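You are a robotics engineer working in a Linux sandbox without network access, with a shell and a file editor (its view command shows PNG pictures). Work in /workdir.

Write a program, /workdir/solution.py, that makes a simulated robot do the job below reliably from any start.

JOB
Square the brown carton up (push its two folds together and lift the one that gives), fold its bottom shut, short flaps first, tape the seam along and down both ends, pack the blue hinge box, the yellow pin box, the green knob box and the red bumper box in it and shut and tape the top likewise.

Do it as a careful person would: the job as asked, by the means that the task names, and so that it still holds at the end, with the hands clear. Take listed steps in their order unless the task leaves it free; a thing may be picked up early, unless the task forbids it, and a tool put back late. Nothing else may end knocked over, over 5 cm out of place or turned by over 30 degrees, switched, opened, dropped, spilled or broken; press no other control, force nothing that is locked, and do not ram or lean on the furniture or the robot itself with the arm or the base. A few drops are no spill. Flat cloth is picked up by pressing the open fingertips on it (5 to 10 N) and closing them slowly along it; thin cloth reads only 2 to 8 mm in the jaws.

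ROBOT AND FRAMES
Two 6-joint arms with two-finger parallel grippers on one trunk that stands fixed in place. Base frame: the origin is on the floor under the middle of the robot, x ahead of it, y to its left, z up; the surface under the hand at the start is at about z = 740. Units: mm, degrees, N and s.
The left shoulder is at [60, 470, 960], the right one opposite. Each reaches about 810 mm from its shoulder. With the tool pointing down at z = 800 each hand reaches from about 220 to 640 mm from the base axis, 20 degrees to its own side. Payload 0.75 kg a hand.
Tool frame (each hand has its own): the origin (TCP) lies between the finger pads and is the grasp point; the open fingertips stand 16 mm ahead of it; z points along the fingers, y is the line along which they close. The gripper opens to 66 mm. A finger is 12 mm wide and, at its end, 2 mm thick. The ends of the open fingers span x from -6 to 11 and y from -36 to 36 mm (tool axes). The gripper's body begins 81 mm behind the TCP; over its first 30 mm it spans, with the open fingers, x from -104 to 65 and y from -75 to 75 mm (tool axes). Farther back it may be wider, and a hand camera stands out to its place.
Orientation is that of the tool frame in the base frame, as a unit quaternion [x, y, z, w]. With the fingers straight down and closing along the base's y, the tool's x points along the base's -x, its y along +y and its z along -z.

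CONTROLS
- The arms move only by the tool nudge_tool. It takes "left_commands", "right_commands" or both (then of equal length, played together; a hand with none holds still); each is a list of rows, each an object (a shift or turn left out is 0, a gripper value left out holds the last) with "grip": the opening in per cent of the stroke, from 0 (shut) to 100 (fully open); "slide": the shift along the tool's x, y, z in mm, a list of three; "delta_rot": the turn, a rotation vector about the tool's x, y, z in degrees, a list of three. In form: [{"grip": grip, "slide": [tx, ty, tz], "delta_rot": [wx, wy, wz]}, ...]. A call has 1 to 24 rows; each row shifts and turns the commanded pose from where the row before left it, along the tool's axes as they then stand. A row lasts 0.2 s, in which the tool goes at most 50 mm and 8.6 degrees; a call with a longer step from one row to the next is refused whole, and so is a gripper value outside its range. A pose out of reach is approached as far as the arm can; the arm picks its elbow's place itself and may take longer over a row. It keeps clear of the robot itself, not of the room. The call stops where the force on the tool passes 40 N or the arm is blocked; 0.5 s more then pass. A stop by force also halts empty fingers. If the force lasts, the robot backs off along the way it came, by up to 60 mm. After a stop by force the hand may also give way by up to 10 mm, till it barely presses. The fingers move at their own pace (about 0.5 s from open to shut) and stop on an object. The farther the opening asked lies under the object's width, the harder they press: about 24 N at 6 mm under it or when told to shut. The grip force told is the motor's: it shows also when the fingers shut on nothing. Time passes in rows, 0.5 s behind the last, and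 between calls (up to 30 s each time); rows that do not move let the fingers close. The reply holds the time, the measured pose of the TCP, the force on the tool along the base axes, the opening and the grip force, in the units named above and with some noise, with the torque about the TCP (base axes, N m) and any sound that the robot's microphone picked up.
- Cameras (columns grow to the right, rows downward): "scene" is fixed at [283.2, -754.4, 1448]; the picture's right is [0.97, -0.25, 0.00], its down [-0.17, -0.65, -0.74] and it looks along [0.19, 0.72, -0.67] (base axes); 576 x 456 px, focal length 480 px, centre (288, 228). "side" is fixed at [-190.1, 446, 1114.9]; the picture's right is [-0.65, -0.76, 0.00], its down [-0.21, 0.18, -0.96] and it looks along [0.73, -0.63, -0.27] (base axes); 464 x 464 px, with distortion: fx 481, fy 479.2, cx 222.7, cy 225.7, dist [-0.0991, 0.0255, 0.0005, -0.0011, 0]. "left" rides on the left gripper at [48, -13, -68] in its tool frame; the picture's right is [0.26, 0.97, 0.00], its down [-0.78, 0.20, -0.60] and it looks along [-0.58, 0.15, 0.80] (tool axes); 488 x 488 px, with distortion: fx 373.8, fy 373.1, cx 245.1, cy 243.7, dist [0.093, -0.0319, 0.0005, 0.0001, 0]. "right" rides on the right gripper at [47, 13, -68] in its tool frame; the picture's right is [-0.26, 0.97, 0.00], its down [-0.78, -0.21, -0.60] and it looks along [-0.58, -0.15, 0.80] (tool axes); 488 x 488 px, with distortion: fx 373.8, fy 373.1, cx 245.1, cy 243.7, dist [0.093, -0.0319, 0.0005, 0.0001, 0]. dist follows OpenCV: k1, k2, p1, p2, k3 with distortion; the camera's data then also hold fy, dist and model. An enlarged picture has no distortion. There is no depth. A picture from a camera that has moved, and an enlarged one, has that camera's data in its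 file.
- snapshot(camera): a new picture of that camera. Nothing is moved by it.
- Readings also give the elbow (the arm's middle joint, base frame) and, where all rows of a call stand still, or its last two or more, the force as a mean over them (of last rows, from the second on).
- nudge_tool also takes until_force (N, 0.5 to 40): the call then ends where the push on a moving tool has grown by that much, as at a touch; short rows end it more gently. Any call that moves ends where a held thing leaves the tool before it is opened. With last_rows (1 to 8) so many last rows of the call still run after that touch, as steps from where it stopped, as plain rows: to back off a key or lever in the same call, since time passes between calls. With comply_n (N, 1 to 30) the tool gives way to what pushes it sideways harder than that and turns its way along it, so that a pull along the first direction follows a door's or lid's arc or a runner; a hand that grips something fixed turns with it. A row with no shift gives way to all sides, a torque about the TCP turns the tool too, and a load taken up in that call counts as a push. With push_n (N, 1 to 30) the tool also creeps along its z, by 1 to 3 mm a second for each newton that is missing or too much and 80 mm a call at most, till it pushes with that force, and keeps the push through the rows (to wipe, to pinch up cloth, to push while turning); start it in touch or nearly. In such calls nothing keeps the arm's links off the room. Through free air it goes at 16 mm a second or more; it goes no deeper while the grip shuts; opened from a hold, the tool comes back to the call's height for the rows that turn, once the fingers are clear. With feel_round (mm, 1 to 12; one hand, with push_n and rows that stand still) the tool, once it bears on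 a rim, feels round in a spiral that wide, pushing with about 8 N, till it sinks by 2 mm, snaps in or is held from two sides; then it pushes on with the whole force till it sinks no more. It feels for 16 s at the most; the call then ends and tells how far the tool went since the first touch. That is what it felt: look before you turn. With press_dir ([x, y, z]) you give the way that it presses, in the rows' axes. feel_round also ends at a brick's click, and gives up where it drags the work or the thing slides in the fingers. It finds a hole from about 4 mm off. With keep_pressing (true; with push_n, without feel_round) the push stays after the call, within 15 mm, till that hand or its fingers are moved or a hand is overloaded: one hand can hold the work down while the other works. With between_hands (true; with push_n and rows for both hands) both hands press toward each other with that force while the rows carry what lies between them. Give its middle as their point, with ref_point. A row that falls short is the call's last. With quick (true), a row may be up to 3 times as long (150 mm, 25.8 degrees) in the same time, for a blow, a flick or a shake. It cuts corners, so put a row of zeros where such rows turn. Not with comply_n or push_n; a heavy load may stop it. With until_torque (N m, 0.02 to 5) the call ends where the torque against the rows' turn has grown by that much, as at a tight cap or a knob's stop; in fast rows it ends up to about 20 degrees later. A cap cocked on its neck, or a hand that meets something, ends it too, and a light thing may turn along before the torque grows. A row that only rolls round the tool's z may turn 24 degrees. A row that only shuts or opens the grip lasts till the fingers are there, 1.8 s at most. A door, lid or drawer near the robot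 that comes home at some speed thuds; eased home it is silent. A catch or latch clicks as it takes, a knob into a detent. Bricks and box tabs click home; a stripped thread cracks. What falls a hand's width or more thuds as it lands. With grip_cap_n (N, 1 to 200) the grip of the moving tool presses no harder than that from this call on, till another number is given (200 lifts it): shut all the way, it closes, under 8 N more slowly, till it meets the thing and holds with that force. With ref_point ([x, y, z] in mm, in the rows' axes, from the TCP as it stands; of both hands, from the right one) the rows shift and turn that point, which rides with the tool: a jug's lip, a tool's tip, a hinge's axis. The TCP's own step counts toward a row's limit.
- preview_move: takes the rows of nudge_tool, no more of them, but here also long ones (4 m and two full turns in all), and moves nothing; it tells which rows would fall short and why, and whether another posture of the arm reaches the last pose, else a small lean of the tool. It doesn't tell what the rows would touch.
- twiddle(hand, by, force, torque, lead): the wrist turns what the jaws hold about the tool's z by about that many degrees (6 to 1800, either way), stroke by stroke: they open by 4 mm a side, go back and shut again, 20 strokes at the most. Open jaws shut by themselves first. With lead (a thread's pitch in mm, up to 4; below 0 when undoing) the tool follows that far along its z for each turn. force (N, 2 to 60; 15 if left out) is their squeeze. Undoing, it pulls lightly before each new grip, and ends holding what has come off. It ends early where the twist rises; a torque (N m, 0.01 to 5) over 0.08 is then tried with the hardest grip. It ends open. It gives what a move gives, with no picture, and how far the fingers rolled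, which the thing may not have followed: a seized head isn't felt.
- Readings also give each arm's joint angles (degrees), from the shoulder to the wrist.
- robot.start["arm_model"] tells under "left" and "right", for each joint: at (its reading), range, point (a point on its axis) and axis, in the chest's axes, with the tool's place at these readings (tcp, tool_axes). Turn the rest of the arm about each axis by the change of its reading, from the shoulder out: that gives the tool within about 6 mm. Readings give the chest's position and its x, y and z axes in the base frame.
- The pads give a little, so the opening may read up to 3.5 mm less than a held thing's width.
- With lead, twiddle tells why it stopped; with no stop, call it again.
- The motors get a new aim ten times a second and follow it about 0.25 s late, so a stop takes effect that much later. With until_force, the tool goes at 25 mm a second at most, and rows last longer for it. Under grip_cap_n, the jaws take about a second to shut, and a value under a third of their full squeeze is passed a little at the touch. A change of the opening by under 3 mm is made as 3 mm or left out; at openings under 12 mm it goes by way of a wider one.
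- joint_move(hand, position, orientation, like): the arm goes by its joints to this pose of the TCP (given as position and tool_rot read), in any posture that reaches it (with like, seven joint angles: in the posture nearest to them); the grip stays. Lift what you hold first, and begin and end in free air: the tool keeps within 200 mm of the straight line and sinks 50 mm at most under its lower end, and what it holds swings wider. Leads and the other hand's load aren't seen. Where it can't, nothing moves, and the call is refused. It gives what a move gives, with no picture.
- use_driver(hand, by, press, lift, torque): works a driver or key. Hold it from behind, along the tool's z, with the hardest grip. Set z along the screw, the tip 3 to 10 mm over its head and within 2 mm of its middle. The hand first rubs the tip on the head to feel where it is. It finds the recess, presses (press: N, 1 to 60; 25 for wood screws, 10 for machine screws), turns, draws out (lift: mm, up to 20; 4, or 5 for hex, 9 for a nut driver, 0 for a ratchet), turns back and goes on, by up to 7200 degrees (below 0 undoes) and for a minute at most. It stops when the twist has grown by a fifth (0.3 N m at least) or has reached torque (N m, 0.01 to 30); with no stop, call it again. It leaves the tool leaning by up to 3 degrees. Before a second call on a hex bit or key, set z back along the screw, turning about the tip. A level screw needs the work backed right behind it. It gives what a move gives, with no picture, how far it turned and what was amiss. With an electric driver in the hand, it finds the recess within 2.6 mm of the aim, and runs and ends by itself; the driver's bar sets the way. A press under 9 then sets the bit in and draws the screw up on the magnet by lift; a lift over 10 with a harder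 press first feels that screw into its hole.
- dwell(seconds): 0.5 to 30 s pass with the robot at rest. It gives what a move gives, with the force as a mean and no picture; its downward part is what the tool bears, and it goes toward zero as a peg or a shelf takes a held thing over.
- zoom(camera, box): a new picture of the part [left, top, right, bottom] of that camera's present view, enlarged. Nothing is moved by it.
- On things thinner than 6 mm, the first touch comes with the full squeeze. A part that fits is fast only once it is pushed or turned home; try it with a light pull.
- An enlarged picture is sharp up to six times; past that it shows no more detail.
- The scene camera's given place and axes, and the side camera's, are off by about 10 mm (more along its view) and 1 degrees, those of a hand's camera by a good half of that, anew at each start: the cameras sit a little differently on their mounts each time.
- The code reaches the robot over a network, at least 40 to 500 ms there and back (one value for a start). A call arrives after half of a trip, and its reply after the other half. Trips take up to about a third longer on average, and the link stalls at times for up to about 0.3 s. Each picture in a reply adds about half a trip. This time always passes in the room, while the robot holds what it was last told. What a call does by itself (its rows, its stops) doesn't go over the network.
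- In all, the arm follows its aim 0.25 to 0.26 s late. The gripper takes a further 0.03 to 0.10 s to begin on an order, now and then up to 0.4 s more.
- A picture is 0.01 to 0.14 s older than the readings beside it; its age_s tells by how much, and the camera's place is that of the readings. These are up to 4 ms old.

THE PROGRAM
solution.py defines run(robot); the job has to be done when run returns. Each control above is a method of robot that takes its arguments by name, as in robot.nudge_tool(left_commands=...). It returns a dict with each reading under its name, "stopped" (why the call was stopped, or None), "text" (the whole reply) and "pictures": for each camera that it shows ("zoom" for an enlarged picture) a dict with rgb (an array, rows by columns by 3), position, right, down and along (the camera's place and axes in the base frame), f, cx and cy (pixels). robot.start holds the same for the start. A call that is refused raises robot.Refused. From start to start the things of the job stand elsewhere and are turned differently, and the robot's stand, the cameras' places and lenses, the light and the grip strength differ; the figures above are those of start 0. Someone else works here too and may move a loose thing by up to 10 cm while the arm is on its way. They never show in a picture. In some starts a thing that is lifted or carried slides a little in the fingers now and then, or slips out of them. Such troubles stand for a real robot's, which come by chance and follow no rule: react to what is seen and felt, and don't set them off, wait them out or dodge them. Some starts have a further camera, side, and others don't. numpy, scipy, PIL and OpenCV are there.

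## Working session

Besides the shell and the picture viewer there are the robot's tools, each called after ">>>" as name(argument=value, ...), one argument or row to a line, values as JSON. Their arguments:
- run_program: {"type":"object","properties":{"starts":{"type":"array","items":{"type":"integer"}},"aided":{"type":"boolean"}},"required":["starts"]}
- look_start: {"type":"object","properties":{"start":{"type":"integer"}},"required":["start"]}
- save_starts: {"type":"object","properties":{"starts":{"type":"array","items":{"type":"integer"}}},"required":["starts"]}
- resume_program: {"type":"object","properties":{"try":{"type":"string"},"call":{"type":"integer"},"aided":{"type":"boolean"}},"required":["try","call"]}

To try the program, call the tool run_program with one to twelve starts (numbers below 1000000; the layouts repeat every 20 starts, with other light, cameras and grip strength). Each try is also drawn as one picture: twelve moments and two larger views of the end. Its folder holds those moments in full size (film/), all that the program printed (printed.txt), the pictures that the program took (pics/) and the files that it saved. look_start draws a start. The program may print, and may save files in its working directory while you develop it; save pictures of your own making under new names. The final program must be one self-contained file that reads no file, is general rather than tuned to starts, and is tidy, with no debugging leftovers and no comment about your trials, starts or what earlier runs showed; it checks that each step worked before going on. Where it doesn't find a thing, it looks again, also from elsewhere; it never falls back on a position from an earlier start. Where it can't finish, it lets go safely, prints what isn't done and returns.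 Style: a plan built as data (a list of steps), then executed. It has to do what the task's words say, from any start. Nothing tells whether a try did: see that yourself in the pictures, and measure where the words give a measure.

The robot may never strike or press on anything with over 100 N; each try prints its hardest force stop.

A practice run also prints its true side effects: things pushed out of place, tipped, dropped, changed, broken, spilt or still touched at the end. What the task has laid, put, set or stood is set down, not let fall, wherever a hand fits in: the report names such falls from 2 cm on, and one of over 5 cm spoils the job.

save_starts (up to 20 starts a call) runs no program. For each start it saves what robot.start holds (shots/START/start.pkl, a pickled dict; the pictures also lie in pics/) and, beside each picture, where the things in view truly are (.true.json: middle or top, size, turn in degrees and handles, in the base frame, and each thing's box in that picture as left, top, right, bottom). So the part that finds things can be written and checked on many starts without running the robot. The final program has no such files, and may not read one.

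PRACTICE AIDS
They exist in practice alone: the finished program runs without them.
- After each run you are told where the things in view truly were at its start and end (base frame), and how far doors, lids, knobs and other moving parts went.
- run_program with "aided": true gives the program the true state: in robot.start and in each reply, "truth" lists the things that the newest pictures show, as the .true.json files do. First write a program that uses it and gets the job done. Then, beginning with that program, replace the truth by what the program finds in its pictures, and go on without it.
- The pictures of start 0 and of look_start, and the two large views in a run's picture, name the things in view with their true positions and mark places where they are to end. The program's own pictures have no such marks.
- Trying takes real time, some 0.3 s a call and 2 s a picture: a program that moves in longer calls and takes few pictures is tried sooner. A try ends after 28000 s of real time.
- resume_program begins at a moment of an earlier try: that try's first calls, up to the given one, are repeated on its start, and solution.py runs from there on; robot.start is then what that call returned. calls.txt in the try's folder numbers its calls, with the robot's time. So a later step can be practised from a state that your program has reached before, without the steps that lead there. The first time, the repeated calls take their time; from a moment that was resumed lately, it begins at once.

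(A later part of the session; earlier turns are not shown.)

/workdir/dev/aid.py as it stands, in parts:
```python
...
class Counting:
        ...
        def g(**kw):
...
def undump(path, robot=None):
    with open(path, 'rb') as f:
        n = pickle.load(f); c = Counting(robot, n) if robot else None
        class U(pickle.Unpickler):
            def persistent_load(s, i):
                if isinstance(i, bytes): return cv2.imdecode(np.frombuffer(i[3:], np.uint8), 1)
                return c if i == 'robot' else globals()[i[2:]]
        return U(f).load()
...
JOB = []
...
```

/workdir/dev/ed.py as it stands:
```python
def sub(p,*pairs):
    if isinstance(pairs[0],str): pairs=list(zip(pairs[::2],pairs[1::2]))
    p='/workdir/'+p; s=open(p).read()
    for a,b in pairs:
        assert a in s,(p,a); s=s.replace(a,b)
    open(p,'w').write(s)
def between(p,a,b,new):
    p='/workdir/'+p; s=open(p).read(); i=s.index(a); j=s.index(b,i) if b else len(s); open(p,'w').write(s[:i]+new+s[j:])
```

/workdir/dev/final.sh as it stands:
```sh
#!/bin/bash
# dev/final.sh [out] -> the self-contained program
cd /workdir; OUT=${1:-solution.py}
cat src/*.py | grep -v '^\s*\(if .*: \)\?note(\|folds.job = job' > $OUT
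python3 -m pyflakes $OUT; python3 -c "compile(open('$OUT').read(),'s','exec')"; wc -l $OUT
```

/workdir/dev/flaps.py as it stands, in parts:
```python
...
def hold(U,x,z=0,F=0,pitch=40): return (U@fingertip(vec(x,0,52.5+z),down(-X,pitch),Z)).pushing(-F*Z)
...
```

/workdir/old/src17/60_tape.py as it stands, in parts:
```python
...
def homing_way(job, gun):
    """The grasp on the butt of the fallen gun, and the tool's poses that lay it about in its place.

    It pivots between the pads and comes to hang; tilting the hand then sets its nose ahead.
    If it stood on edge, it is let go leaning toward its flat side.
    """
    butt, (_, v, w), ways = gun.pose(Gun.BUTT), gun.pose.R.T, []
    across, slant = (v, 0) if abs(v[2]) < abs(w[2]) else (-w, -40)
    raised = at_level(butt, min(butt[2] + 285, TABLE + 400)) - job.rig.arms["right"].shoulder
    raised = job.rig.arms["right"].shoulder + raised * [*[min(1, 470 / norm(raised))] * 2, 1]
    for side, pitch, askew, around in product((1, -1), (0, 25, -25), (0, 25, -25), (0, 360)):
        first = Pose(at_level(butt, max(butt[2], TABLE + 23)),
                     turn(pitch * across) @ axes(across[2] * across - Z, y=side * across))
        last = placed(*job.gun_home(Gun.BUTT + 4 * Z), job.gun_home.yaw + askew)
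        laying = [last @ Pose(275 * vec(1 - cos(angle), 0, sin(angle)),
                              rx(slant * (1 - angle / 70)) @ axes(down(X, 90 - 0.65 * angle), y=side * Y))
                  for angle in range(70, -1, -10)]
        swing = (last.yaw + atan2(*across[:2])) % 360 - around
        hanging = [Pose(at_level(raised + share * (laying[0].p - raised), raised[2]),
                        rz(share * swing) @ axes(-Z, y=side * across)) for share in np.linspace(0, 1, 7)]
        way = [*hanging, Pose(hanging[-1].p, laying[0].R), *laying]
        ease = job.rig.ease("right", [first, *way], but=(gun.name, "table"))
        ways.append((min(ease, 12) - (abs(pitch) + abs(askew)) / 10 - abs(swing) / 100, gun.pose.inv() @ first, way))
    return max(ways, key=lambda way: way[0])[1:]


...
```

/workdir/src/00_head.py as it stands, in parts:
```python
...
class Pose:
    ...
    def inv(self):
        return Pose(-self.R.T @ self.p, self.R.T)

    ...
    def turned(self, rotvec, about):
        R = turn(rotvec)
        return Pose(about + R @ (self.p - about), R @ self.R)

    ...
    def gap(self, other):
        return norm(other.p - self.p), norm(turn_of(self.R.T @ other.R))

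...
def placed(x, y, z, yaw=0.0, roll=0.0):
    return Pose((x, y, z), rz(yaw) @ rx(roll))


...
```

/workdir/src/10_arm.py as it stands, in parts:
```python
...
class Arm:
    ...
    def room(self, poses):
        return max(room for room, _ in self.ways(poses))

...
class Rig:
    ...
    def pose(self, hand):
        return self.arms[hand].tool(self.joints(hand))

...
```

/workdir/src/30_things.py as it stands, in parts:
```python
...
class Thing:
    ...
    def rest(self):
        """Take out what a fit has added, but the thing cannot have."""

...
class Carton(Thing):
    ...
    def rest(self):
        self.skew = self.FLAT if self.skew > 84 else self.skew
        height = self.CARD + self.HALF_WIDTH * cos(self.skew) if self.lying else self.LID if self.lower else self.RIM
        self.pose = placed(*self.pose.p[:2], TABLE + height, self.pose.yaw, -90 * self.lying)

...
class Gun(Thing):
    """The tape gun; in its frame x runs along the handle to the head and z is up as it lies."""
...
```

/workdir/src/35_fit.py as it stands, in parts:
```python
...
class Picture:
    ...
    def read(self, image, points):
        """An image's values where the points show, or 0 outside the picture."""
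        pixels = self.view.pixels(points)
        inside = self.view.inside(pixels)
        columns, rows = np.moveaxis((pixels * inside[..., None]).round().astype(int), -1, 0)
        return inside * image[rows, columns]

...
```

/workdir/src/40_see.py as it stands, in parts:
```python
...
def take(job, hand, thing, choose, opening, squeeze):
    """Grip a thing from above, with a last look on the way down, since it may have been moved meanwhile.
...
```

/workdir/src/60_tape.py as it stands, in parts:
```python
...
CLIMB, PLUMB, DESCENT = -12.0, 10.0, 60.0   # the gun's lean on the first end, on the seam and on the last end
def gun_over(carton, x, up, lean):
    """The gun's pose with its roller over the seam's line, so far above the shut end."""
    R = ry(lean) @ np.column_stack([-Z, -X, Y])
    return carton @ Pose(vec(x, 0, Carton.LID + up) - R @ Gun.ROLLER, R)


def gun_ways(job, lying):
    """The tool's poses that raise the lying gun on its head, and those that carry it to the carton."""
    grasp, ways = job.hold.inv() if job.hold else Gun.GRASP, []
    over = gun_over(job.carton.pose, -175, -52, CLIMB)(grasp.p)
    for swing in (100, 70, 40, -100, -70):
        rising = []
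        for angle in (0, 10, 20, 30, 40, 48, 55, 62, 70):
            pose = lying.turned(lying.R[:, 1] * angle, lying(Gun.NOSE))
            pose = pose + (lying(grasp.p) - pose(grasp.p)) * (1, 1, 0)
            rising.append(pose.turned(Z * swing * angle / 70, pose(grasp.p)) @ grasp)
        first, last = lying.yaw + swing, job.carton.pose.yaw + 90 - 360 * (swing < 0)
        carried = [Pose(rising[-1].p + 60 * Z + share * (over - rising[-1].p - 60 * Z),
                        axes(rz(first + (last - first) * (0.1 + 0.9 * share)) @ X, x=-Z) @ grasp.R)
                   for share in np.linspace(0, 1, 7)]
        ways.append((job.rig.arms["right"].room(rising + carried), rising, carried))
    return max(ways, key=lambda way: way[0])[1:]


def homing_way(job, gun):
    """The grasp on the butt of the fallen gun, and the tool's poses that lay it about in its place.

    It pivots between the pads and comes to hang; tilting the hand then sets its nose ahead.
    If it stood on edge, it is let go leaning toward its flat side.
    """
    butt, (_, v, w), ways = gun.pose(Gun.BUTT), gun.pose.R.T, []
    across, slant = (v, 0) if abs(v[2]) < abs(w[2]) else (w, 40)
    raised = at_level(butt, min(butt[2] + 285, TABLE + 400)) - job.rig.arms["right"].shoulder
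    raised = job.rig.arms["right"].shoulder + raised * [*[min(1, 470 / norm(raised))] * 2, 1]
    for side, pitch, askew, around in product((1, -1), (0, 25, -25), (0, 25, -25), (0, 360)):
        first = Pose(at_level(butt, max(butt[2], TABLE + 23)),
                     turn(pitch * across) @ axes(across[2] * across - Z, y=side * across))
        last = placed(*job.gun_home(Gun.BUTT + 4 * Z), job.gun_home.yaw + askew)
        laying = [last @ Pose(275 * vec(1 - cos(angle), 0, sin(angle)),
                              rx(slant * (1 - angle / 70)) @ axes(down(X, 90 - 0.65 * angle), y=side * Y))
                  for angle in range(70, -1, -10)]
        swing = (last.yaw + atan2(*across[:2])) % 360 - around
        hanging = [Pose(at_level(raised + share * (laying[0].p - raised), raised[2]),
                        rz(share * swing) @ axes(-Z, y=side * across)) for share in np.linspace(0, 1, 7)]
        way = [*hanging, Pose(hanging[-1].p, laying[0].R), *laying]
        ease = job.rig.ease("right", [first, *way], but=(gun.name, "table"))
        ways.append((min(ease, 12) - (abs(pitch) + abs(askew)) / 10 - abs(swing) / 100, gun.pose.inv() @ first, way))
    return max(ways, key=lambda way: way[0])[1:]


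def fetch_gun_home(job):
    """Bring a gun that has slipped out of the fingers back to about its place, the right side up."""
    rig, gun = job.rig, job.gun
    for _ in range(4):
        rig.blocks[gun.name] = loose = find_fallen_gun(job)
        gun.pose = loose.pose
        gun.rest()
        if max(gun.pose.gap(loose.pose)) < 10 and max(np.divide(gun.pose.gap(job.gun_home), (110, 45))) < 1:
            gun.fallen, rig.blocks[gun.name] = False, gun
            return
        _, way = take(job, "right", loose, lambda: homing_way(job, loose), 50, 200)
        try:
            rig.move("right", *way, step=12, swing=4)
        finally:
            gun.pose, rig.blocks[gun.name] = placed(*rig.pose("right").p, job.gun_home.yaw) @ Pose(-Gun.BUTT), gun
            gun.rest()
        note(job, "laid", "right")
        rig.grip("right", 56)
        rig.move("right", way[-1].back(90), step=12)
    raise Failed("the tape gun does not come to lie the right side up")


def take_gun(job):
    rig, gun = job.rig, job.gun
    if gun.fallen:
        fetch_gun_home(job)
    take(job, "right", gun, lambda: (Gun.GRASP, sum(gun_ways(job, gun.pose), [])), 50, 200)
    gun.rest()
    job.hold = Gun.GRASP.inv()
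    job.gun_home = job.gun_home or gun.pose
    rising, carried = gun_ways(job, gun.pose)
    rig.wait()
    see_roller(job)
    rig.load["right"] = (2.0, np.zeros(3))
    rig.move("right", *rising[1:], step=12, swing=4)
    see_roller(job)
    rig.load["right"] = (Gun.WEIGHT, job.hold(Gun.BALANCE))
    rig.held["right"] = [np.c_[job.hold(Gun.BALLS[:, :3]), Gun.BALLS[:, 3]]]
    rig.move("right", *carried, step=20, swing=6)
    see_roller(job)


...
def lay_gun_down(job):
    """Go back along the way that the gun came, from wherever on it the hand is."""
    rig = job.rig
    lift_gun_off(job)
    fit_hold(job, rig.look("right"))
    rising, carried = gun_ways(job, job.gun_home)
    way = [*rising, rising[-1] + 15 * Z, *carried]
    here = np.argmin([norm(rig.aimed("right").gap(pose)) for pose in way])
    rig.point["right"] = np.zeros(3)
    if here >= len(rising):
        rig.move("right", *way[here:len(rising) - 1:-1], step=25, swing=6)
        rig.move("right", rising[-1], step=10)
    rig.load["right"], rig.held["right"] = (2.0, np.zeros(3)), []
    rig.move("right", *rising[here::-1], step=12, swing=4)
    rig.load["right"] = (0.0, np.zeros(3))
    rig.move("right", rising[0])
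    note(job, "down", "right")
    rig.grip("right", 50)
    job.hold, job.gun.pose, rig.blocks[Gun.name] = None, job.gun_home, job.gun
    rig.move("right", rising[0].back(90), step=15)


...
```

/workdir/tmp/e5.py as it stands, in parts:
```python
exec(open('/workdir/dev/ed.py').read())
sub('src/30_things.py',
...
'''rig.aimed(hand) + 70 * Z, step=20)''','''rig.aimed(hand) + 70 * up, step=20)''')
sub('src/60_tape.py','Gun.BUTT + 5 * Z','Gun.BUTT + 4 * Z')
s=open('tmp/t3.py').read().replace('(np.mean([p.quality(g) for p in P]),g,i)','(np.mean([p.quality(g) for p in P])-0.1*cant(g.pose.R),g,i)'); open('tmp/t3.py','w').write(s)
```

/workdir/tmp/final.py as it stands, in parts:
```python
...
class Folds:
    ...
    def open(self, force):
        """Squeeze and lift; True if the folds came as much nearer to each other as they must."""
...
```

```bash
cd /workdir && grep -n "gun_ways\|Gun.GRASP" src/* dev/*.py tmp/p6.py | grep -v "^dev/e\|^dev/tape\|^dev/gun" | cut -c1-170; cat > tmp/e6.py <<'E'
exec(open('dev/ed.py').read())
sub('src/60_tape.py','''def gun_ways(job, lying):
    """The tool's poses that raise the lying gun on its head, and those that carry it to the carton."""
    grasp, ways = job.hold.inv() if job.hold else Gun.GRASP, []
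    over = gun_over(job.carton.pose, -175, -52, CLIMB)(grasp.p)
''','''def gun_ways(job, lying, grasp):
    """The tool's poses that raise the lying gun on its head, and those that carry it to the carton."""
    over, ways = gun_over(job.carton.pose, -175, -52, CLIMB)(grasp.p), []
''',
'''def homing_way(job, gun):''','''def gun_grasp(job):
    """The grasp on the lying gun and the poses to follow; it is pitched a little where the wrist would be straight."""
    ways = []
    for pitch in (0, 7, -7):
        grasp = Gun.GRASP.turned(pitch * Y, Gun.GRASP.p)
        way = sum(gun_ways(job, job.gun.pose, grasp), [])
        ways.append((min(job.rig.arms["right"].room([way[0] + 90 * Z, *way]), 5), grasp, way))
    return max(ways, key=lambda way: way[0])[1:]


def homing_way(job, gun):''',
'''    take(job, "right", gun, lambda: (Gun.GRASP, sum(gun_ways(job, gun.pose), [])), 50, 200)
    gun.rest()
    job.hold = Gun.GRASP.inv()
''','''    grasp, _ = take(job, "right", gun, lambda: gun_grasp(job), 50, 200)
    gun.rest()
    job.hold = grasp.inv()
''',
'gun_ways(job, gun.pose)\n','gun_ways(job, gun.pose, grasp)\n',
'gun_ways(job, job.gun_home)','gun_ways(job, job.gun_home, job.hold.inv())')
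sub('tmp/p6.py','gun_ways(job, job.gun_home)','gun_ways(job, job.gun_home, job.hold.inv())')
E
python3 tmp/e6.py; cat > /tmp/c.py <<'E'
exec(open('/workdir/dev/off.py').read())
job,_=undump('/workdir/runs/104_start374/11.ck'); JOB[:]=[job]; rig=job.rig; rig.held['right']=[]; job.hold=None
from multiprocessing import Pool
def f(a):
    yaw,x=a; out=[]
    for y in range(-690,-439,25):
        job.gun.pose=p=placed(x,y,769,yaw); g,way=gun_grasp(job)
        out.append(f"{int(rig.arms['right'].room([way[0]+90*Z,*way])):3d}{'+' if g.R[0,2]<.7 else '-' if g.R[0,2]>.72 else ' '}")
    return a,out
print(list(range(-690,-439,25)))
with Pool(2) as p:
    for r in p.map(f,[(yaw,x) for yaw in (-45,-35,-25,-15,-3,55) for x in range(370,600,70)]): print(r[0],*r[1])
E
time python3 /tmp/c.py
```

```text
src/30_things.py:234:                         SIDES, END, END, END]) - Gun.GRASP.p
src/40_see.py:213:    tool = Pose(R=Gun.GRASP.R)
src/40_see.py:215:    picture, was = Picture(view), Handle(tool @ job.hold @ Pose(Gun.GRASP.p))
src/40_see.py:235:        job.hold = tool.inv() @ Pose(best.pose.p * (1, 0, 1), ry(pivot)) @ Pose(-Gun.GRASP.p)
src/40_see.py:236:    return tool.inv() @ best.pose @ Pose(-Gun.GRASP.p)
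src/60_tape.py:15:def gun_ways(job, lying):
src/60_tape.py:17:    grasp, ways = job.hold.inv() if job.hold else Gun.GRASP, []
src/60_tape.py:85:    take(job, "right", gun, lambda: (Gun.GRASP, sum(gun_ways(job, gun.pose), [])), 50, 200)
src/60_tape.py:87:    job.hold = Gun.GRASP.inv()
src/60_tape.py:89:    rising, carried = gun_ways(job, gun.pose)
src/60_tape.py:240:    rising, carried = gun_ways(job, job.gun_home)
tmp/p6.py:17:        rising, carried = gun_ways(job, job.gun_home); way = [*rising, rising[-1] + 15 * Z, *carried]
[-690, -665, -640, -615, -590, -565, -540, -515, -490, -465, -440]
(-45, 370)   8   14   20   19   19   19   20   22   24   27   30 
(-45, 440)  21   23   25   27   30   32   34   35   37   39   41 
(-45, 510)  21   23   26   28   30   32   34   36   38   37   37 
(-45, 580)  20   23   25   27   29   32   33   32   32   31   30 
(-35, 370)   3+  -6+   1+   7   15   15   16   17   19   21   24 
(-35, 440)   1+   5   12   18   23   26   28   30   32   34   36 
(-35, 510)  13   17   19   21   23   25   28   30   32   34   36 
(-35, 580)  12   14   17   19   21   24   26   28   30   32   33 
(-25, 370)  22   16    9    2+  -4-   4-  12   13   14   16   18 
(-25, 440)  13    6    0+  -2+   6+  11   18   24   26   29   31 
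(-25, 510)   5   -2    0    6   13   19   21   23   25   27   29 
(-25, 580)  -4    4   11   12   14   16   18   21   23   25   27 
(-15, 370)  26   26   23   19   14    6   -1-   1-  10   12   14 
(-15, 440)  23   22   20   14    7    0+  -1+   5   12   20   25 
(-15, 510)  18   17   15    9    1   -4    6+  10   17   21   23 
(-15, 580)  11   10   10    4   -5    2   11   15   16   18   19 
(-3, 370)  27   27   27   24   21   17   15   12    5-  -4-   5-
(-3, 440)  27   27   25   26   24   22   17    9    2+  -3+   5+
(-3, 510)  25   24   23   22   20   19   15    8    0   -3    8+
(-3, 580)  21   19   17   16   15   14   13    8    0   -1    7 
(55, 370)  27   30   28   26   26   26   26   26   26   26   27 
(55, 440)  22   25   25   26   26   26   26   26   26   27   27 
(55, 510)  15   18   21   23   25   26   26   26   27   27   27 
(55, 580)   7+   8   12   14   17   19   21   22   24   25   26 
real	0m40.834s
user	1m18.121s
sys	0m0.088s
```

```bash
cd /workdir && cp old/src17/60_tape.py src/60_tape.py && cat > tmp/e6.py <<'E'
exec(open('dev/ed.py').read())
sub('src/60_tape.py','else (-w, -40)','else (w, 40)',
'''def homing_way(job, gun):''','''def lifting_way(job):
    return sum(gun_ways(job, job.gun.pose), [])


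def gun_in_reach(job):
    way = lifting_way(job)
    return job.rig.arms["right"].room([way[0] + 90 * Z, *way]) > 1.5


def homing_way(job, gun):''',
'''        if max(gun.pose.gap(loose.pose)) < 10 and max(np.divide(gun.pose.gap(job.gun_home), (110, 45))) < 1:
''','''        flat, near = max(gun.pose.gap(loose.pose)) < 10, max(np.divide(gun.pose.gap(job.gun_home), (110, 45))) < 1
        if flat and near and gun_in_reach(job):
''',
'''    if gun.fallen:
        fetch_gun_home(job)
    take(job, "right", gun, lambda: (Gun.GRASP, sum(gun_ways(job, gun.pose), [])), 50, 200)
''','''    if gun.fallen or job.gun_home and not gun_in_reach(job):
        fetch_gun_home(job)
    take(job, "right", gun, lambda: (Gun.GRASP, lifting_way(job)), 50, 200)
''')
sub('tmp/p6.py','gun_ways(job, job.gun_home, job.hold.inv())','gun_ways(job, job.gun_home)')
E
python3 tmp/e6.py; diff old/src17/60_tape.py src/60_tape.py
cat src/65_pack.py; cat dev/dry.py | head -60
```

```text
32a33,41
> def lifting_way(job):
>     return sum(gun_ways(job, job.gun.pose), [])
> 
> 
> def gun_in_reach(job):
>     way = lifting_way(job)
>     return job.rig.arms["right"].room([way[0] + 90 * Z, *way]) > 1.5
> 
> 
40c49
<     across, slant = (v, 0) if abs(v[2]) < abs(w[2]) else (-w, -40)
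---
>     across, slant = (v, 0) if abs(v[2]) < abs(w[2]) else (w, 40)
66c75,76
<         if max(gun.pose.gap(loose.pose)) < 10 and max(np.divide(gun.pose.gap(job.gun_home), (110, 45))) < 1:
---
>         flat, near = max(gun.pose.gap(loose.pose)) < 10, max(np.divide(gun.pose.gap(job.gun_home), (110, 45))) < 1
>         if flat and near and gun_in_reach(job):
83c93
<     if gun.fallen:
---
>     if gun.fallen or job.gun_home and not gun_in_reach(job):
85c95
<     take(job, "right", gun, lambda: (Gun.GRASP, sum(gun_ways(job, gun.pose), [])), 50, 200)
---
>     take(job, "right", gun, lambda: (Gun.GRASP, lifting_way(job)), 50, 200)


# ---------------------------------------------------------------- packing

RELAYS = [vec(x, y, 0) for y in (-48, -62, -34) for x in (222, 210)]   # beside the carton's left end


def box_grasp(box, camera, lean):
    return fingertip((box.size[2] - 17) * Z, ry(lean) @ -Z, camera * X)


def box_way(job, hand, box, heading, lift, way, grasps):
    """The handiest grasp on a box, and the tool's poses that lift the box and take it along this way."""
    if box.pose.R[:, 0] @ heading < 0:
        box.pose = box.pose @ Pose(R=rz(180))
    ways = [(grasp, [pose @ grasp for pose in (box.pose, box.pose + lift * Z, *way)]) for grasp in grasps]
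    return max(ways, key=lambda way: min(20, job.rig.arms[hand].room(way[1])))


def way_to_relay(job, box):
    """To the spot that both hands reach best."""
    there, but, ways = copy(box), (box.name, "table"), []
    for relay in RELAYS:
        there.pose = spot = Pose(at_level(job.carton.pose(relay), TABLE - 1), job.carton.pose.R)
        grasp, way = box_way(job, "left", box, Y, 65, [spot + 75 * Z, spot + 20 * Z, spot],
                             [box_grasp(box, 1, lean) for lean in (15, 25, 35)])
        ease = min(job.rig.ease("left", way[::-1], but), job.rig.ease("right", way_into_carton(job, there)[1], but))
        ways.append((min(ease, 15), grasp, way))
    return max(ways, key=lambda way: way[0])[1:]


def way_into_carton(job, box):
    (x, y), carton = box.seat, job.carton.pose
    tilt, floor = 14 * np.sign(y), Carton.FLOOR - 1.5   # tilted, the hand clears the long flaps
    way = [carton @ Pose((x, y * share, floor + up + box.breadth / 2 * abs(sin(tilt * share))), rx(tilt * share))
           for up, share in ((208, 0), (123, 0), (65, 0), (47, 1), (0, 1))]
    return box_way(job, "right", box, carton.R[:, 0], 215, way, [box_grasp(box, -1, -11 * np.sign(x))])


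def move_box(job, hand, box, find_way, paces):
    """Grip a box and take it along its way; if the hand is held up, it puts the box back. Returns the way."""
    rig = job.rig
    grasp, way = take(job, hand, box, lambda: find_way(job, box), min(66, box.breadth + 18), 14)
    way[0] = box.pose @ grasp
    try:
        for reached, (pose, step) in enumerate(zip(way[1:], paces)):
            rig.move(hand, pose, step=step, swing=4 + step / 12)
            if rig.width(hand) < box.breadth - 8:
                raise Failed(f"the {box.name} has slipped out")
            if step > paces[min(reached + 1, len(paces) - 1)]:
                rig.settle([hand], 1.5)
        note(job, "set down")
    except Failed:
        if rig.width(hand) > box.breadth - 8:
            rig.move(hand, *way[reached::-1], step=15, swing=5)
        else:
            box.fallen = True
        raise
    finally:
        box.pose, rig.blocks[box.name] = rig.pose(hand) @ grasp.inv(), box
        box.rest()
        rig.grip(hand, box.breadth + 8, grip_cap_n=200)
    return way


def packed(job, box):
    """Whether the box, if it was last had over the carton, shows in it from above."""
    rig, pose = job.rig, job.carton.pose
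    if (np.abs(pose.inv()(box.pose.p)[:2]) > (Carton.END + 40, Carton.FLANK + 40)).any():
        return False
    rig.blocks.pop(box.name, None)
    inside = pose(list(product(range(-112, 113, 5), range(-77, 78, 5), [Carton.FLOOR + box.size[2]])))
    for x in (-62, -35):
        rig.travel("right", pose @ fingertip(vec(x, 0, Carton.RIM + 40), ry(11) @ -Z, -X))
        rig.wait()
        area = 25 * Picture(rig.look("right")).painted(inside, box.tint).sum()
        note(job, f"out {area / box.size[0] / box.size[1]:.2f}")
        if area > box.size[0] * box.size[1] / 4:
            return True
    return False


def pack_box(job, name):
    """The right hand packs a box; the left one first brings it nearer if need be."""
    rig, box = job.rig, job.boxes[name]
    if packed(job, box):
        return
    if rig.arms["right"].room(way_into_carton(job, box)[1]) < 8:
        way = move_box(job, "left", box, way_to_relay, (25, 25, 25, 6))
        rig.move("left", way[-1] + 80 * Z, step=25)
        rig.park("left")
    way = move_box(job, "right", box, way_into_carton, (35, 35, 35, 10, 10, 10))
    rig.move("right", *way[:1:-1], step=15, swing=5)
    if not packed(job, box):
        raise Failed(f"the {name} does not show in the carton")
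"""kinematics-only run: python3 dev/dry.py START ['RESUME=..'] """
import sys,os
dry=None
exec(open('/workdir/dev/off.py').read())
n=int(sys.argv[1]); exec(' '.join(sys.argv[2:]))
import json
class Dry:
    Refused=ZeroDivisionError
    def __init__(s):
        s.start=pickle.load(open(f'/workdir/shots/{n}/start.pkl','rb')); s.rig=None
        s.start['truth']=[t for f in glob.glob(f'/workdir/shots/{n}/pics/*.true.json') for t in json.load(open(f))['things']]
    def snapshot(s,camera): return s.start
    def any(s,**kw):
        r=dict(s.rig.reply); r['stopped']=None; r['text']=''; r['heard']='rip snap'
        for h in HANDS:
            a=s.rig.arms[h]; q=s.rig.aim[h]
            if kw.get('hand')==h: q=np.delete(kw['like'],2)*a.mirror; q=q-a.sag(q+a.zero)
            P=a.tool(q); r[h+'_position']=P.p; r[h+'_tool_rot']=Rotation.from_matrix(P.R).as_quat()
            r[h+'_joint angles']=np.insert(q*a.mirror,2,0)
            for row in kw.get(h+'_commands',[]):
                if 'grip' in row:
                    w=row['grip']*0.66; was=r[h+'_gripper_width']
                    r[h+'_gripper_width']=w if w or not(was==50 or was in(63,66) and kw.get('grip_cap_n')==14) else 22 if was==50 else 46
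                    if w==66 and was==36: r[h+"_gripper_width"]=55
        return r
    def __getattr__(s,n): return s.any
dry=Dry(); _init=Rig.__init__
def init(s,r): _init(s,r); dry.rig=s
Rig.__init__=init
match_views=lambda views:[]
SEED=globals().get('SEED')
if SEED is not None:
    rnd=np.random.default_rng(SEED)
    def fit_joint_zeros(rig,views,pairs):
        for a in rig.arms.values(): a.zero=rnd.uniform(-1,1,6)*(1.5,.5,.4,4.3,2.4,7)
        print('zero',*[a.zero for a in rig.arms.values()])
    _rec=recognise
    def recognise(picture,thing,around=None,to_beat=0.):
        if around is None and thing.name=='carton' and thing.skew<15 and not to_beat and JOB[0].__dict__.get('step')!=NOW[0] and NOW[0] in (2,4,7,14,17,18,24,28):
            JOB[0].step=NOW[0]; k=1 if NOW[0] in (2,17) else .6
            thing.pose=thing.pose.turned(Z*rnd.uniform(-5,5)*k,thing.pose.p)+np.r_[rnd.uniform(-13,13,2)*k,0]
        return _rec(picture,thing,around,to_beat)
    _tell=None
M={}; _cmd=Rig.command
def _c(s,h,q,f):
    m=M.setdefault(h,[99,99,99,'',0]); m[0]=min(m[0],s.arms[h].margin(q)); m[1]=min(m[1],abs(q[4])); m[4]+=1
    c=s.clearance(h,q,but=('carton','table'))[0]
    if c<m[2]: m[2]=c; m[3]=max(s.blocks,key=lambda k:k not in('carton','table') and s.clearance(h,q,but=('carton','table',k))[0]-c+1e-6*(k=='stand'))
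    return _cmd(s,h,q,f)
Rig.command=_c
T0=[time.time()]
def dry_tell(job,tag):
    if SEED is None or any(m[0]<3 or m[2]<0 for m in M.values()): print(f'{tag[:34]:34}',*[f'{h[0]}: n{m[4]} m{m[0]:.0f} s{m[1]:.0f} c{m[2]:.0f} {m[3][:5] if m[2]<25 else ""};' for h,m in M.items()],f'{time.time()-T0[0]:.0f}s')
    M.clear(); T0[0]=time.time()
run(dry)
```

```bash
cd /workdir && timeout 500 python3 dev/dry.py 3 2>&1 | tail -8 | cut -c1-160; dev/final.sh 2>&1 | tail -2; python3 dev/unused.py solution.py; grep -n "open(\|truth\|note(" solution.py; cp solution.py final_v3.py
```

```text
31 tape the top's first end        r: n39 m58 s31 c33 ; l: n29 m18 s23 c49 ; 0s
32 tape the top's seam             r: n37 m60 s28 c32 ; l: n35 m18 s1 c38 ; 0s
33 tape the top's last end         r: n67 m26 s43 c20 stand; l: n42 m20 s51 c22 stand; 0s
34 put the tape gun back           r: n102 m27 s16 c6 tape ; 0s
35 check the top's tape            r: n16 m32 s35 c59 ; l: n20 m41 s50 c99 ; 0s
36 see that the tape gun lies wher r: n9 m34 s89 c99 ; 0s
Done: the carton is packed and taped at both ends.
end 617 [431, -236, 747] yaw93 k-88 u[0, 0, 90, 0]
python3.13: No module named pyflakes
2485 solution.py
unused def run 2477
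```

>>> run_program(
  starts=[647,668,689,710,731,752,773,794,815,836],
)

```text
start 647: the program ran to its end; ended at 1420 s after 753 calls; force stops 0; side effects: none; picture: runs/113_start647/film.png
truly, at the start (base frame, mm): brown carton middle [435.0, -149.0, 742.0], turned -89.0 degrees; blue hinge box middle [399.0, 187.0, 769.0], turned -92.0 degrees; brown carton inside top [391.0, -150.0, 828.0], turned -89.0 degrees; yellow pin box middle [395.0, 73.0, 764.0], turned -92.0 degrees; green knob box middle [489.0, 184.0, 769.0], turned -92.0 degrees; red bumper box middle [485.0, 69.0, 761.0], turned -92.0 degrees; spares board middle [442.0, 131.0, 744.0], turned -92.0 degrees; brown carton left bottom flap middle [345.0, -115.0, 749.0], turned to 0.0 degrees (shut 90.0, open 0.0); brown carton front bottom flap middle [342.0, -150.0, 742.0], turned to 0.0 degrees (shut 90.0, open 0.0); brown carton left wall middle [435.0, -114.0, 749.0], turned to 2.0 degrees (shut 90.0, open 0.0); brown carton back bottom flap middle [344.0, -320.0, 752.0], turned to 0.0 degrees (shut 90.0, open 0.0); brown carton back wall middle [437.0, -319.0, 752.0], turned to 178.0 degrees (shut 90.0, open 0.0); brown carton right bottom flap middle [348.0, -355.0, 745.0], turned to -0.0 degrees (shut 90.0, open 0.0); brown carton left top flap middle [525.0, -113.0, 749.0], turned to 0.0 degrees (shut 90.0, open 0.0); brown carton right wall middle [438.0, -354.0, 745.0], turned to 2.0 degrees (shut 90.0, open 0.0); brown carton front top flap middle [529.0, -148.0, 742.0], turned to 0.0 degrees (shut 90.0, open 0.0)
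truly, at the end (base frame, mm): brown carton middle [452.0, -154.0, 792.0], turned -50.0 degrees; blue hinge box middle [392.0, -171.0, 766.0], turned -50.0 degrees; brown carton inside top [385.0, -209.0, 748.0], turned -50.0 degrees; yellow pin box middle [398.0, -292.0, 762.0], turned -42.0 degrees; green knob box middle [348.0, -218.0, 766.0], turned -52.0 degrees; red bumper box middle [448.0, -242.0, 760.0], turned -49.0 degrees; red tape gun middle [481.0, -568.0, 769.0], turned 0.0 degrees; brown carton right top flap middle [436.0, -272.0, 839.0], turned to 90.0 degrees (shut 90.0, open 0.0); brown carton right wall middle [464.0, -305.0, 792.0], turned to 88.3 degrees (shut 90.0, open 0.0); brown carton back top flap middle [355.0, -241.0, 843.0], turned to 90.2 degrees (shut 90.0, open 0.0); carton leaflet middle [727.0, -260.0, 873.0], turned -85.0 degrees; brown carton right bottom flap middle [436.0, -272.0, 745.0], turned to 89.7 degrees (shut 90.0, open 0.0); brown carton front top flap middle [419.0, -181.0, 843.0], turned to 90.3 degrees (shut 90.0, open 0.0); brown carton back wall middle [321.0, -268.0, 792.0], turned to 91.7 degrees (shut 90.0, open 0.0); brown carton back bottom flap middle [355.0, -241.0, 742.0], turned to 90.0 degrees (shut 90.0, open 0.0); brown carton left top flap middle [337.0, -150.0, 839.0], turned to 90.0 degrees (shut 90.0, open 0.0)
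truly, parts that move: brown carton left bottom flap turns from 90 (shut) to 0 (open) degrees: 0 at the start, 0 to 126.7 on the way, 89.7 at the end; brown carton front bottom flap turns from 90 (shut) to 0 (open) degrees: 0 at the start, -0.4 to 90.3 on the way, 90 at the end; brown carton left wall turns from 90 (shut) to 0 (open) degrees: 2 at the start, 2 to 135 on the way, 88.3 at the end; brown carton back bottom flap turns from 90 (shut) to 0 (open) degrees: 0 at the start, -0.7 to 90.4 on the way, 90 at the end; brown carton back wall turns from 90 (shut) to 0 (open) degrees: 178 at the start, 45 to 178 on the way, 91.7 at the end; brown carton right bottom flap turns from 90 (shut) to 0 (open) degrees: -0 at the start, -0 to 132.2 on the way, 89.7 at the end; brown carton left top flap turns from 90 (shut) to 0 (open) degrees: 0 at the start, -1.6 to 125.3 on the way, 90 at the end; brown carton right wall turns from 90 (shut) to 0 (open) degrees: 2 at the start, 2 to 135 on the way, 88.3 at the end
Could not pack the green knob box: stopped in row 4 (right hand): the held thing left the tool; the commanded pose is now the measured one.
Done: the carton is packed and taped at both ends.

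start 668: the program ran to its end; ended at 1444 s after 681 calls; force stops 0; side effects: none; picture: runs/113_start668/film.png
truly, at the start (base frame, mm): brown carton middle [413.0, -172.0, 742.0], turned -100.0 degrees; blue hinge box middle [396.0, 189.0, 769.0], turned -90.0 degrees; brown carton inside top [369.0, -164.0, 828.0], turned -100.0 degrees; yellow pin box middle [397.0, 74.0, 764.0], turned -90.0 degrees; green knob box middle [486.0, 189.0, 769.0], turned -90.0 degrees; red bumper box middle [487.0, 74.0, 761.0], turned -90.0 degrees; brown carton left bottom flap middle [330.0, -121.0, 749.0], turned to 0.0 degrees (shut 90.0, open 0.0); brown carton front bottom flap middle [320.0, -155.0, 742.0], turned to 0.0 degrees (shut 90.0, open 0.0); brown carton left wall middle [419.0, -137.0, 749.0], turned to 2.0 degrees (shut 90.0, open 0.0); spares board middle [442.0, 134.0, 744.0], turned -90.0 degrees; brown carton back bottom flap middle [291.0, -323.0, 752.0], turned to 0.0 degrees (shut 90.0, open 0.0); brown carton back wall middle [384.0, -339.0, 752.0], turned to 178.0 degrees (shut 90.0, open 0.0); brown carton left top flap middle [508.0, -152.0, 749.0], turned to 0.0 degrees (shut 90.0, open 0.0); brown carton front top flap middle [505.0, -188.0, 742.0], turned to 0.0 degrees (shut 90.0, open 0.0); brown carton right bottom flap middle [289.0, -358.0, 745.0], turned to -0.0 degrees (shut 90.0, open 0.0); brown carton right wall middle [378.0, -374.0, 745.0], turned to 2.0 degrees (shut 90.0, open 0.0)
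truly, at the end (base frame, mm): brown carton middle [458.0, -147.0, 792.0], turned -50.0 degrees; blue hinge box middle [402.0, -161.0, 766.0], turned -50.0 degrees; brown carton inside top [391.0, -203.0, 748.0], turned -50.0 degrees; yellow pin box middle [404.0, -279.0, 762.0], turned -43.0 degrees; green knob box middle [353.0, -206.0, 766.0], turned -51.0 degrees; red bumper box middle [459.0, -235.0, 760.0], turned -50.0 degrees; red tape gun middle [483.0, -581.0, 769.0], turned 5.0 degrees; brown carton right top flap middle [442.0, -266.0, 839.0], turned to 90.0 degrees (shut 90.0, open 0.0); brown carton right wall middle [471.0, -299.0, 792.0], turned to 88.1 degrees (shut 90.0, open 0.0); brown carton back top flap middle [361.0, -235.0, 843.0], turned to 90.2 degrees (shut 90.0, open 0.0); carton leaflet middle [709.0, -234.0, 873.0], turned -88.0 degrees; brown carton right bottom flap middle [442.0, -266.0, 745.0], turned to 89.7 degrees (shut 90.0, open 0.0); brown carton front top flap middle [424.0, -175.0, 843.0], turned to 90.3 degrees (shut 90.0, open 0.0); brown carton back wall middle [328.0, -262.0, 792.0], turned to 91.9 degrees (shut 90.0, open 0.0); brown carton back bottom flap middle [361.0, -235.0, 742.0], turned to 90.0 degrees (shut 90.0, open 0.0); spares board middle [442.0, 134.0, 744.0], turned -90.0 degrees
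truly, parts that move: brown carton left bottom flap turns from 90 (shut) to 0 (open) degrees: 0 at the start, 0 to 126.4 on the way, 89.7 at the end; brown carton front bottom flap turns from 90 (shut) to 0 (open) degrees: 0 at the start, -0.5 to 90.3 on the way, 90 at the end; brown carton left wall turns from 90 (shut) to 0 (open) degrees: 2 at the start, 2 to 135 on the way, 88.1 at the end; brown carton back bottom flap turns from 90 (shut) to 0 (open) degrees: 0 at the start, -1.1 to 90.3 on the way, 90 at the end; brown carton back wall turns from 90 (shut) to 0 (open) degrees: 178 at the start, 45 to 178 on the way, 91.9 at the end; brown carton left top flap turns from 90 (shut) to 0 (open) degrees: 0 at the start, 0 to 123.9 on the way, 90 at the end; brown carton front top flap turns from 90 (shut) to 0 (open) degrees: 0 at the start, -3.3 to 90.4 on the way, 90.3 at the end; brown carton right bottom flap turns from 90 (shut) to 0 (open) degrees: -0 at the start, -0 to 132.3 on the way, 89.7 at the end
Done: the carton is packed and taped at both ends.

start 689: the program ran to its end; ended at 1543 s after 713 calls; force stops 0; side effects: none; picture: runs/113_start689/film.png
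truly, at the start (base frame, mm): brown carton middle [419.0, -130.0, 742.0], turned -91.0 degrees; blue hinge box middle [394.0, 189.0, 769.0], turned -91.0 degrees; brown carton inside top [375.0, -129.0, 828.0], turned -91.0 degrees; yellow pin box middle [392.0, 74.0, 764.0], turned -91.0 degrees; green knob box middle [484.0, 186.0, 769.0], turned -91.0 degrees; red bumper box middle [482.0, 72.0, 761.0], turned -91.0 degrees; brown carton back bottom flap middle [322.0, -298.0, 752.0], turned to 0.0 degrees (shut 90.0, open 0.0); brown carton back wall middle [416.0, -299.0, 752.0], turned to 178.0 degrees (shut 90.0, open 0.0); brown carton front bottom flap middle [326.0, -128.0, 742.0], turned to 0.0 degrees (shut 90.0, open 0.0); brown carton left bottom flap middle [330.0, -93.0, 749.0], turned to 0.0 degrees (shut 90.0, open 0.0); brown carton left wall middle [420.0, -94.0, 749.0], turned to 2.0 degrees (shut 90.0, open 0.0); spares board middle [438.0, 133.0, 744.0], turned -91.0 degrees; brown carton back top flap middle [510.0, -301.0, 752.0], turned to 0.0 degrees (shut 90.0, open 0.0); brown carton front top flap middle [513.0, -131.0, 742.0], turned to 0.0 degrees (shut 90.0, open 0.0); brown carton left top flap middle [510.0, -96.0, 749.0], turned to 0.0 degrees (shut 90.0, open 0.0); carton leaflet middle [711.0, -227.0, 873.0], turned -95.0 degrees
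truly, at the end (base frame, mm): brown carton middle [464.0, -147.0, 792.0], turned -50.0 degrees; blue hinge box middle [407.0, -162.0, 766.0], turned -49.0 degrees; brown carton inside top [398.0, -203.0, 748.0], turned -50.0 degrees; yellow pin box middle [410.0, -277.0, 762.0], turned -42.0 degrees; green knob box middle [358.0, -206.0, 766.0], turned -50.0 degrees; red bumper box middle [460.0, -229.0, 760.0], turned -50.0 degrees; red tape gun middle [482.0, -598.0, 769.0], turned 31.0 degrees; brown carton right top flap middle [450.0, -266.0, 839.0], turned to 90.0 degrees (shut 90.0, open 0.0); brown carton right wall middle [479.0, -298.0, 792.0], turned to 88.1 degrees (shut 90.0, open 0.0); brown carton back top flap middle [368.0, -235.0, 843.0], turned to 90.2 degrees (shut 90.0, open 0.0); carton leaflet middle [711.0, -227.0, 873.0], turned -95.0 degrees; brown carton front top flap middle [431.0, -175.0, 843.0], turned to 90.3 degrees (shut 90.0, open 0.0); brown carton back wall middle [335.0, -263.0, 792.0], turned to 91.9 degrees (shut 90.0, open 0.0); spares board middle [438.0, 133.0, 744.0], turned -91.0 degrees; brown carton back bottom flap middle [368.0, -235.0, 742.0], turned to 90.0 degrees (shut 90.0, open 0.0)
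truly, parts that move: brown carton back bottom flap turns from 90 (shut) to 0 (open) degrees: 0 at the start, -0.5 to 90.4 on the way, 90 at the end; brown carton back wall turns from 90 (shut) to 0 (open) degrees: 178 at the start, 45 to 178 on the way, 91.9 at the end; brown carton front bottom flap turns from 90 (shut) to 0 (open) degrees: 0 at the start, -0.2 to 90.3 on the way, 90 at the end; brown carton left bottom flap turns from 90 (shut) to 0 (open) degrees: 0 at the start, 0 to 126.9 on the way, 89.7 at the end; brown carton left wall turns from 90 (shut) to 0 (open) degrees: 2 at the start, 2 to 135 on the way, 88.1 at the end; brown carton back top flap turns from 90 (shut) to 0 (open) degrees: 0 at the start, -5.9 to 90.3 on the way, 90.2 at the end; brown carton front top flap turns from 90 (shut) to 0 (open) degrees: 0 at the start, -2.6 to 90.3 on the way, 90.3 at the end; brown carton left top flap turns from 90 (shut) to 0 (open) degrees: 0 at the start, 0 to 125.1 on the way, 90 at the end
Done: the carton is packed and taped at both ends.

start 710: the program ran to its end; ended at 1255 s after 705 calls; force stops 0; side effects: none; picture: runs/113_start710/film.png
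truly, at the start (base frame, mm): brown carton middle [416.0, -170.0, 742.0], turned -76.0 degrees; blue hinge box middle [395.0, 180.0, 769.0], turned -90.0 degrees; brown carton inside top [372.0, -181.0, 828.0], turned -76.0 degrees; yellow pin box middle [395.0, 65.0, 764.0], turned -90.0 degrees; green knob box middle [485.0, 180.0, 769.0], turned -90.0 degrees; red bumper box middle [485.0, 65.0, 761.0], turned -90.0 degrees; spares board middle [440.0, 125.0, 744.0], turned -90.0 degrees; brown carton left bottom flap middle [320.0, -158.0, 749.0], turned to 0.0 degrees (shut 90.0, open 0.0); brown carton front bottom flap middle [325.0, -193.0, 742.0], turned to 0.0 degrees (shut 90.0, open 0.0); brown carton left wall middle [407.0, -136.0, 749.0], turned to 2.0 degrees (shut 90.0, open 0.0); brown carton back bottom flap middle [366.0, -358.0, 752.0], turned to 0.0 degrees (shut 90.0, open 0.0); brown carton left top flap middle [494.0, -114.0, 749.0], turned to 0.0 degrees (shut 90.0, open 0.0); brown carton back wall middle [457.0, -335.0, 752.0], turned to 178.0 degrees (shut 90.0, open 0.0); brown carton front top flap middle [507.0, -148.0, 742.0], turned to 0.0 degrees (shut 90.0, open 0.0); brown carton right bottom flap middle [378.0, -391.0, 745.0], turned to -0.0 degrees (shut 90.0, open 0.0); brown carton right wall middle [466.0, -369.0, 745.0], turned to 2.0 degrees (shut 90.0, open 0.0)
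truly, at the end (base frame, mm): brown carton middle [463.0, -150.0, 792.0], turned -49.0 degrees; blue hinge box middle [406.0, -165.0, 766.0], turned -48.0 degrees; brown carton inside top [397.0, -206.0, 748.0], turned -49.0 degrees; yellow pin box middle [413.0, -284.0, 762.0], turned -44.0 degrees; green knob box middle [359.0, -211.0, 766.0], turned -51.0 degrees; red bumper box middle [462.0, -235.0, 760.0], turned -49.0 degrees; red tape gun middle [480.0, -568.0, 769.0], turned 1.0 degrees; brown carton right top flap middle [449.0, -268.0, 839.0], turned to 90.0 degrees (shut 90.0, open 0.0); brown carton right wall middle [478.0, -300.0, 792.0], turned to 88.4 degrees (shut 90.0, open 0.0); brown carton back top flap middle [367.0, -238.0, 843.0], turned to 90.2 degrees (shut 90.0, open 0.0); brown carton right bottom flap middle [449.0, -268.0, 745.0], turned to 89.7 degrees (shut 90.0, open 0.0); brown carton front top flap middle [430.0, -178.0, 843.0], turned to 90.3 degrees (shut 90.0, open 0.0); brown carton back wall middle [334.0, -267.0, 792.0], turned to 91.6 degrees (shut 90.0, open 0.0); carton leaflet middle [755.0, -230.0, 873.0], turned -76.0 degrees; brown carton back bottom flap middle [367.0, -238.0, 742.0], turned to 90.0 degrees (shut 90.0, open 0.0); brown carton left top flap middle [348.0, -148.0, 839.0], turned to 90.0 degrees (shut 90.0, open 0.0)
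truly, parts that move: brown carton left bottom flap turns from 90 (shut) to 0 (open) degrees: 0 at the start, 0 to 129.4 on the way, 89.7 at the end; brown carton front bottom flap turns from 90 (shut) to 0 (open) degrees: 0 at the start, -1.1 to 90.3 on the way, 90 at the end; brown carton left wall turns from 90 (shut) to 0 (open) degrees: 2 at the start, 2 to 135 on the way, 88.4 at the end; brown carton back bottom flap turns from 90 (shut) to 0 (open) degrees: 0 at the start, -1.7 to 90.4 on the way, 90 at the end; brown carton left top flap turns from 90 (shut) to 0 (open) degrees: 0 at the start, 0 to 125.1 on the way, 90 at the end; brown carton back wall turns from 90 (shut) to 0 (open) degrees: 178 at the start, 45 to 178 on the way, 91.6 at the end; brown carton front top flap turns from 90 (shut) to 0 (open) degrees: 0 at the start, -2.5 to 90.4 on the way, 90.3 at the end; brown carton right bottom flap turns from 90 (shut) to 0 (open) degrees: -0 at the start, -0 to 132 on the way, 89.7 at the end
Done: the carton is packed and taped at both ends.

start 731: the program ran to its end; ended at 1296 s after 704 calls; force stops 0; side effects: none; picture: runs/113_start731/film.png
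truly, at the start (base frame, mm): brown carton middle [444.0, -178.0, 742.0], turned -95.0 degrees; blue hinge box middle [395.0, 180.0, 769.0], turned -90.0 degrees; brown carton inside top [400.0, -174.0, 828.0], turned -95.0 degrees; yellow pin box middle [395.0, 65.0, 764.0], turned -90.0 degrees; green knob box middle [485.0, 180.0, 769.0], turned -90.0 degrees; red bumper box middle [485.0, 65.0, 761.0], turned -90.0 degrees; brown carton left bottom flap middle [358.0, -135.0, 749.0], turned to 0.0 degrees (shut 90.0, open 0.0); brown carton front bottom flap middle [350.0, -169.0, 742.0], turned to 0.0 degrees (shut 90.0, open 0.0); spares board middle [440.0, 125.0, 744.0], turned -90.0 degrees; brown carton left wall middle [447.0, -143.0, 749.0], turned to 2.0 degrees (shut 90.0, open 0.0); brown carton back bottom flap middle [335.0, -339.0, 752.0], turned to 0.0 degrees (shut 90.0, open 0.0); brown carton left top flap middle [537.0, -151.0, 749.0], turned to 0.0 degrees (shut 90.0, open 0.0); brown carton back wall middle [429.0, -347.0, 752.0], turned to 178.0 degrees (shut 90.0, open 0.0); brown carton front top flap middle [537.0, -186.0, 742.0], turned to 0.0 degrees (shut 90.0, open 0.0)
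truly, at the end (base frame, mm): brown carton middle [454.0, -143.0, 792.0], turned -50.0 degrees; blue hinge box middle [398.0, -158.0, 766.0], turned -49.0 degrees; brown carton inside top [387.0, -198.0, 748.0], turned -50.0 degrees; yellow pin box middle [398.0, -275.0, 762.0], turned -47.0 degrees; green knob box middle [348.0, -205.0, 766.0], turned -51.0 degrees; red bumper box middle [447.0, -229.0, 760.0], turned -51.0 degrees; red tape gun middle [465.0, -552.0, 769.0], turned 10.0 degrees; brown carton right wall middle [467.0, -295.0, 792.0], turned to 87.8 degrees (shut 90.0, open 0.0); brown carton back top flap middle [357.0, -231.0, 843.0], turned to 90.2 degrees (shut 90.0, open 0.0); brown carton front top flap middle [421.0, -171.0, 843.0], turned to 90.3 degrees (shut 90.0, open 0.0); brown carton back wall middle [324.0, -259.0, 792.0], turned to 92.2 degrees (shut 90.0, open 0.0); carton leaflet middle [746.0, -216.0, 873.0], turned -104.0 degrees; brown carton back bottom flap middle [357.0, -231.0, 742.0], turned to 90.0 degrees (shut 90.0, open 0.0); brown carton left top flap middle [340.0, -139.0, 839.0], turned to 90.0 degrees (shut 90.0, open 0.0); brown carton front bottom flap middle [421.0, -171.0, 742.0], turned to 90.0 degrees (shut 90.0, open 0.0); spares board middle [440.0, 125.0, 744.0], turned -90.0 degrees
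truly, parts that move: brown carton left bottom flap turns from 90 (shut) to 0 (open) degrees: 0 at the start, 0 to 129.2 on the way, 89.7 at the end; brown carton front bottom flap turns from 90 (shut) to 0 (open) degrees: 0 at the start, -0.4 to 90.3 on the way, 90 at the end; brown carton left wall turns from 90 (shut) to 0 (open) degrees: 2 at the start, 2 to 135 on the way, 87.8 at the end; brown carton back bottom flap turns from 90 (shut) to 0 (open) degrees: 0 at the start, -0.6 to 90.4 on the way, 90 at the end; brown carton left top flap turns from 90 (shut) to 0 (open) degrees: 0 at the start, -1.1 to 125.2 on the way, 90 at the end; brown carton back wall turns from 90 (shut) to 0 (open) degrees: 178 at the start, 45 to 178 on the way, 92.2 at the end; brown carton front top flap turns from 90 (shut) to 0 (open) degrees: 0 at the start, -3.5 to 90.4 on the way, 90.3 at the end; brown carton back top flap turns from 90 (shut) to 0 (open) degrees: 0 at the start, -4.7 to 90.3 on the way, 90.2 at the end
Done: the carton is packed and taped at both ends.

start 752: the program ran to its end; ended at 1370 s after 699 calls; force stops 0; side effects: none; picture: runs/113_start752/film.png
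truly, at the start (base frame, mm): brown carton middle [465.0, -182.0, 742.0], turned -89.0 degrees; blue hinge box middle [392.0, 183.0, 769.0], turned -87.0 degrees; brown carton inside top [420.0, -183.0, 828.0], turned -89.0 degrees; yellow pin box middle [397.0, 68.0, 764.0], turned -87.0 degrees; green knob box middle [482.0, 187.0, 769.0], turned -87.0 degrees; red bumper box middle [487.0, 72.0, 761.0], turned -87.0 degrees; brown carton left bottom flap middle [374.0, -149.0, 749.0], turned to 0.0 degrees (shut 90.0, open 0.0); brown carton front bottom flap middle [371.0, -184.0, 742.0], turned to 0.0 degrees (shut 90.0, open 0.0); brown carton left wall middle [464.0, -147.0, 749.0], turned to 2.0 degrees (shut 90.0, open 0.0); spares board middle [439.0, 130.0, 744.0], turned -87.0 degrees; brown carton back bottom flap middle [374.0, -354.0, 752.0], turned to 0.0 degrees (shut 90.0, open 0.0); brown carton left top flap middle [554.0, -146.0, 749.0], turned to 0.0 degrees (shut 90.0, open 0.0); brown carton front top flap middle [558.0, -181.0, 742.0], turned to 0.0 degrees (shut 90.0, open 0.0); brown carton back wall middle [468.0, -352.0, 752.0], turned to 178.0 degrees (shut 90.0, open 0.0); brown carton right bottom flap middle [378.0, -389.0, 745.0], turned to -0.0 degrees (shut 90.0, open 0.0); brown carton right wall middle [468.0, -388.0, 745.0], turned to 2.0 degrees (shut 90.0, open 0.0)
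truly, at the end (base frame, mm): brown carton middle [455.0, -150.0, 792.0], turned -50.0 degrees; blue hinge box middle [398.0, -169.0, 766.0], turned -49.0 degrees; brown carton inside top [388.0, -205.0, 748.0], turned -50.0 degrees; yellow pin box middle [399.0, -278.0, 762.0], turned -45.0 degrees; green knob box middle [350.0, -213.0, 766.0], turned -51.0 degrees; red bumper box middle [456.0, -237.0, 760.0], turned -50.0 degrees; red tape gun middle [470.0, -549.0, 769.0], turned 0.0 degrees; spares board middle [439.0, 130.0, 744.0], turned -87.0 degrees; brown carton right wall middle [467.0, -301.0, 792.0], turned to 88.1 degrees (shut 90.0, open 0.0)
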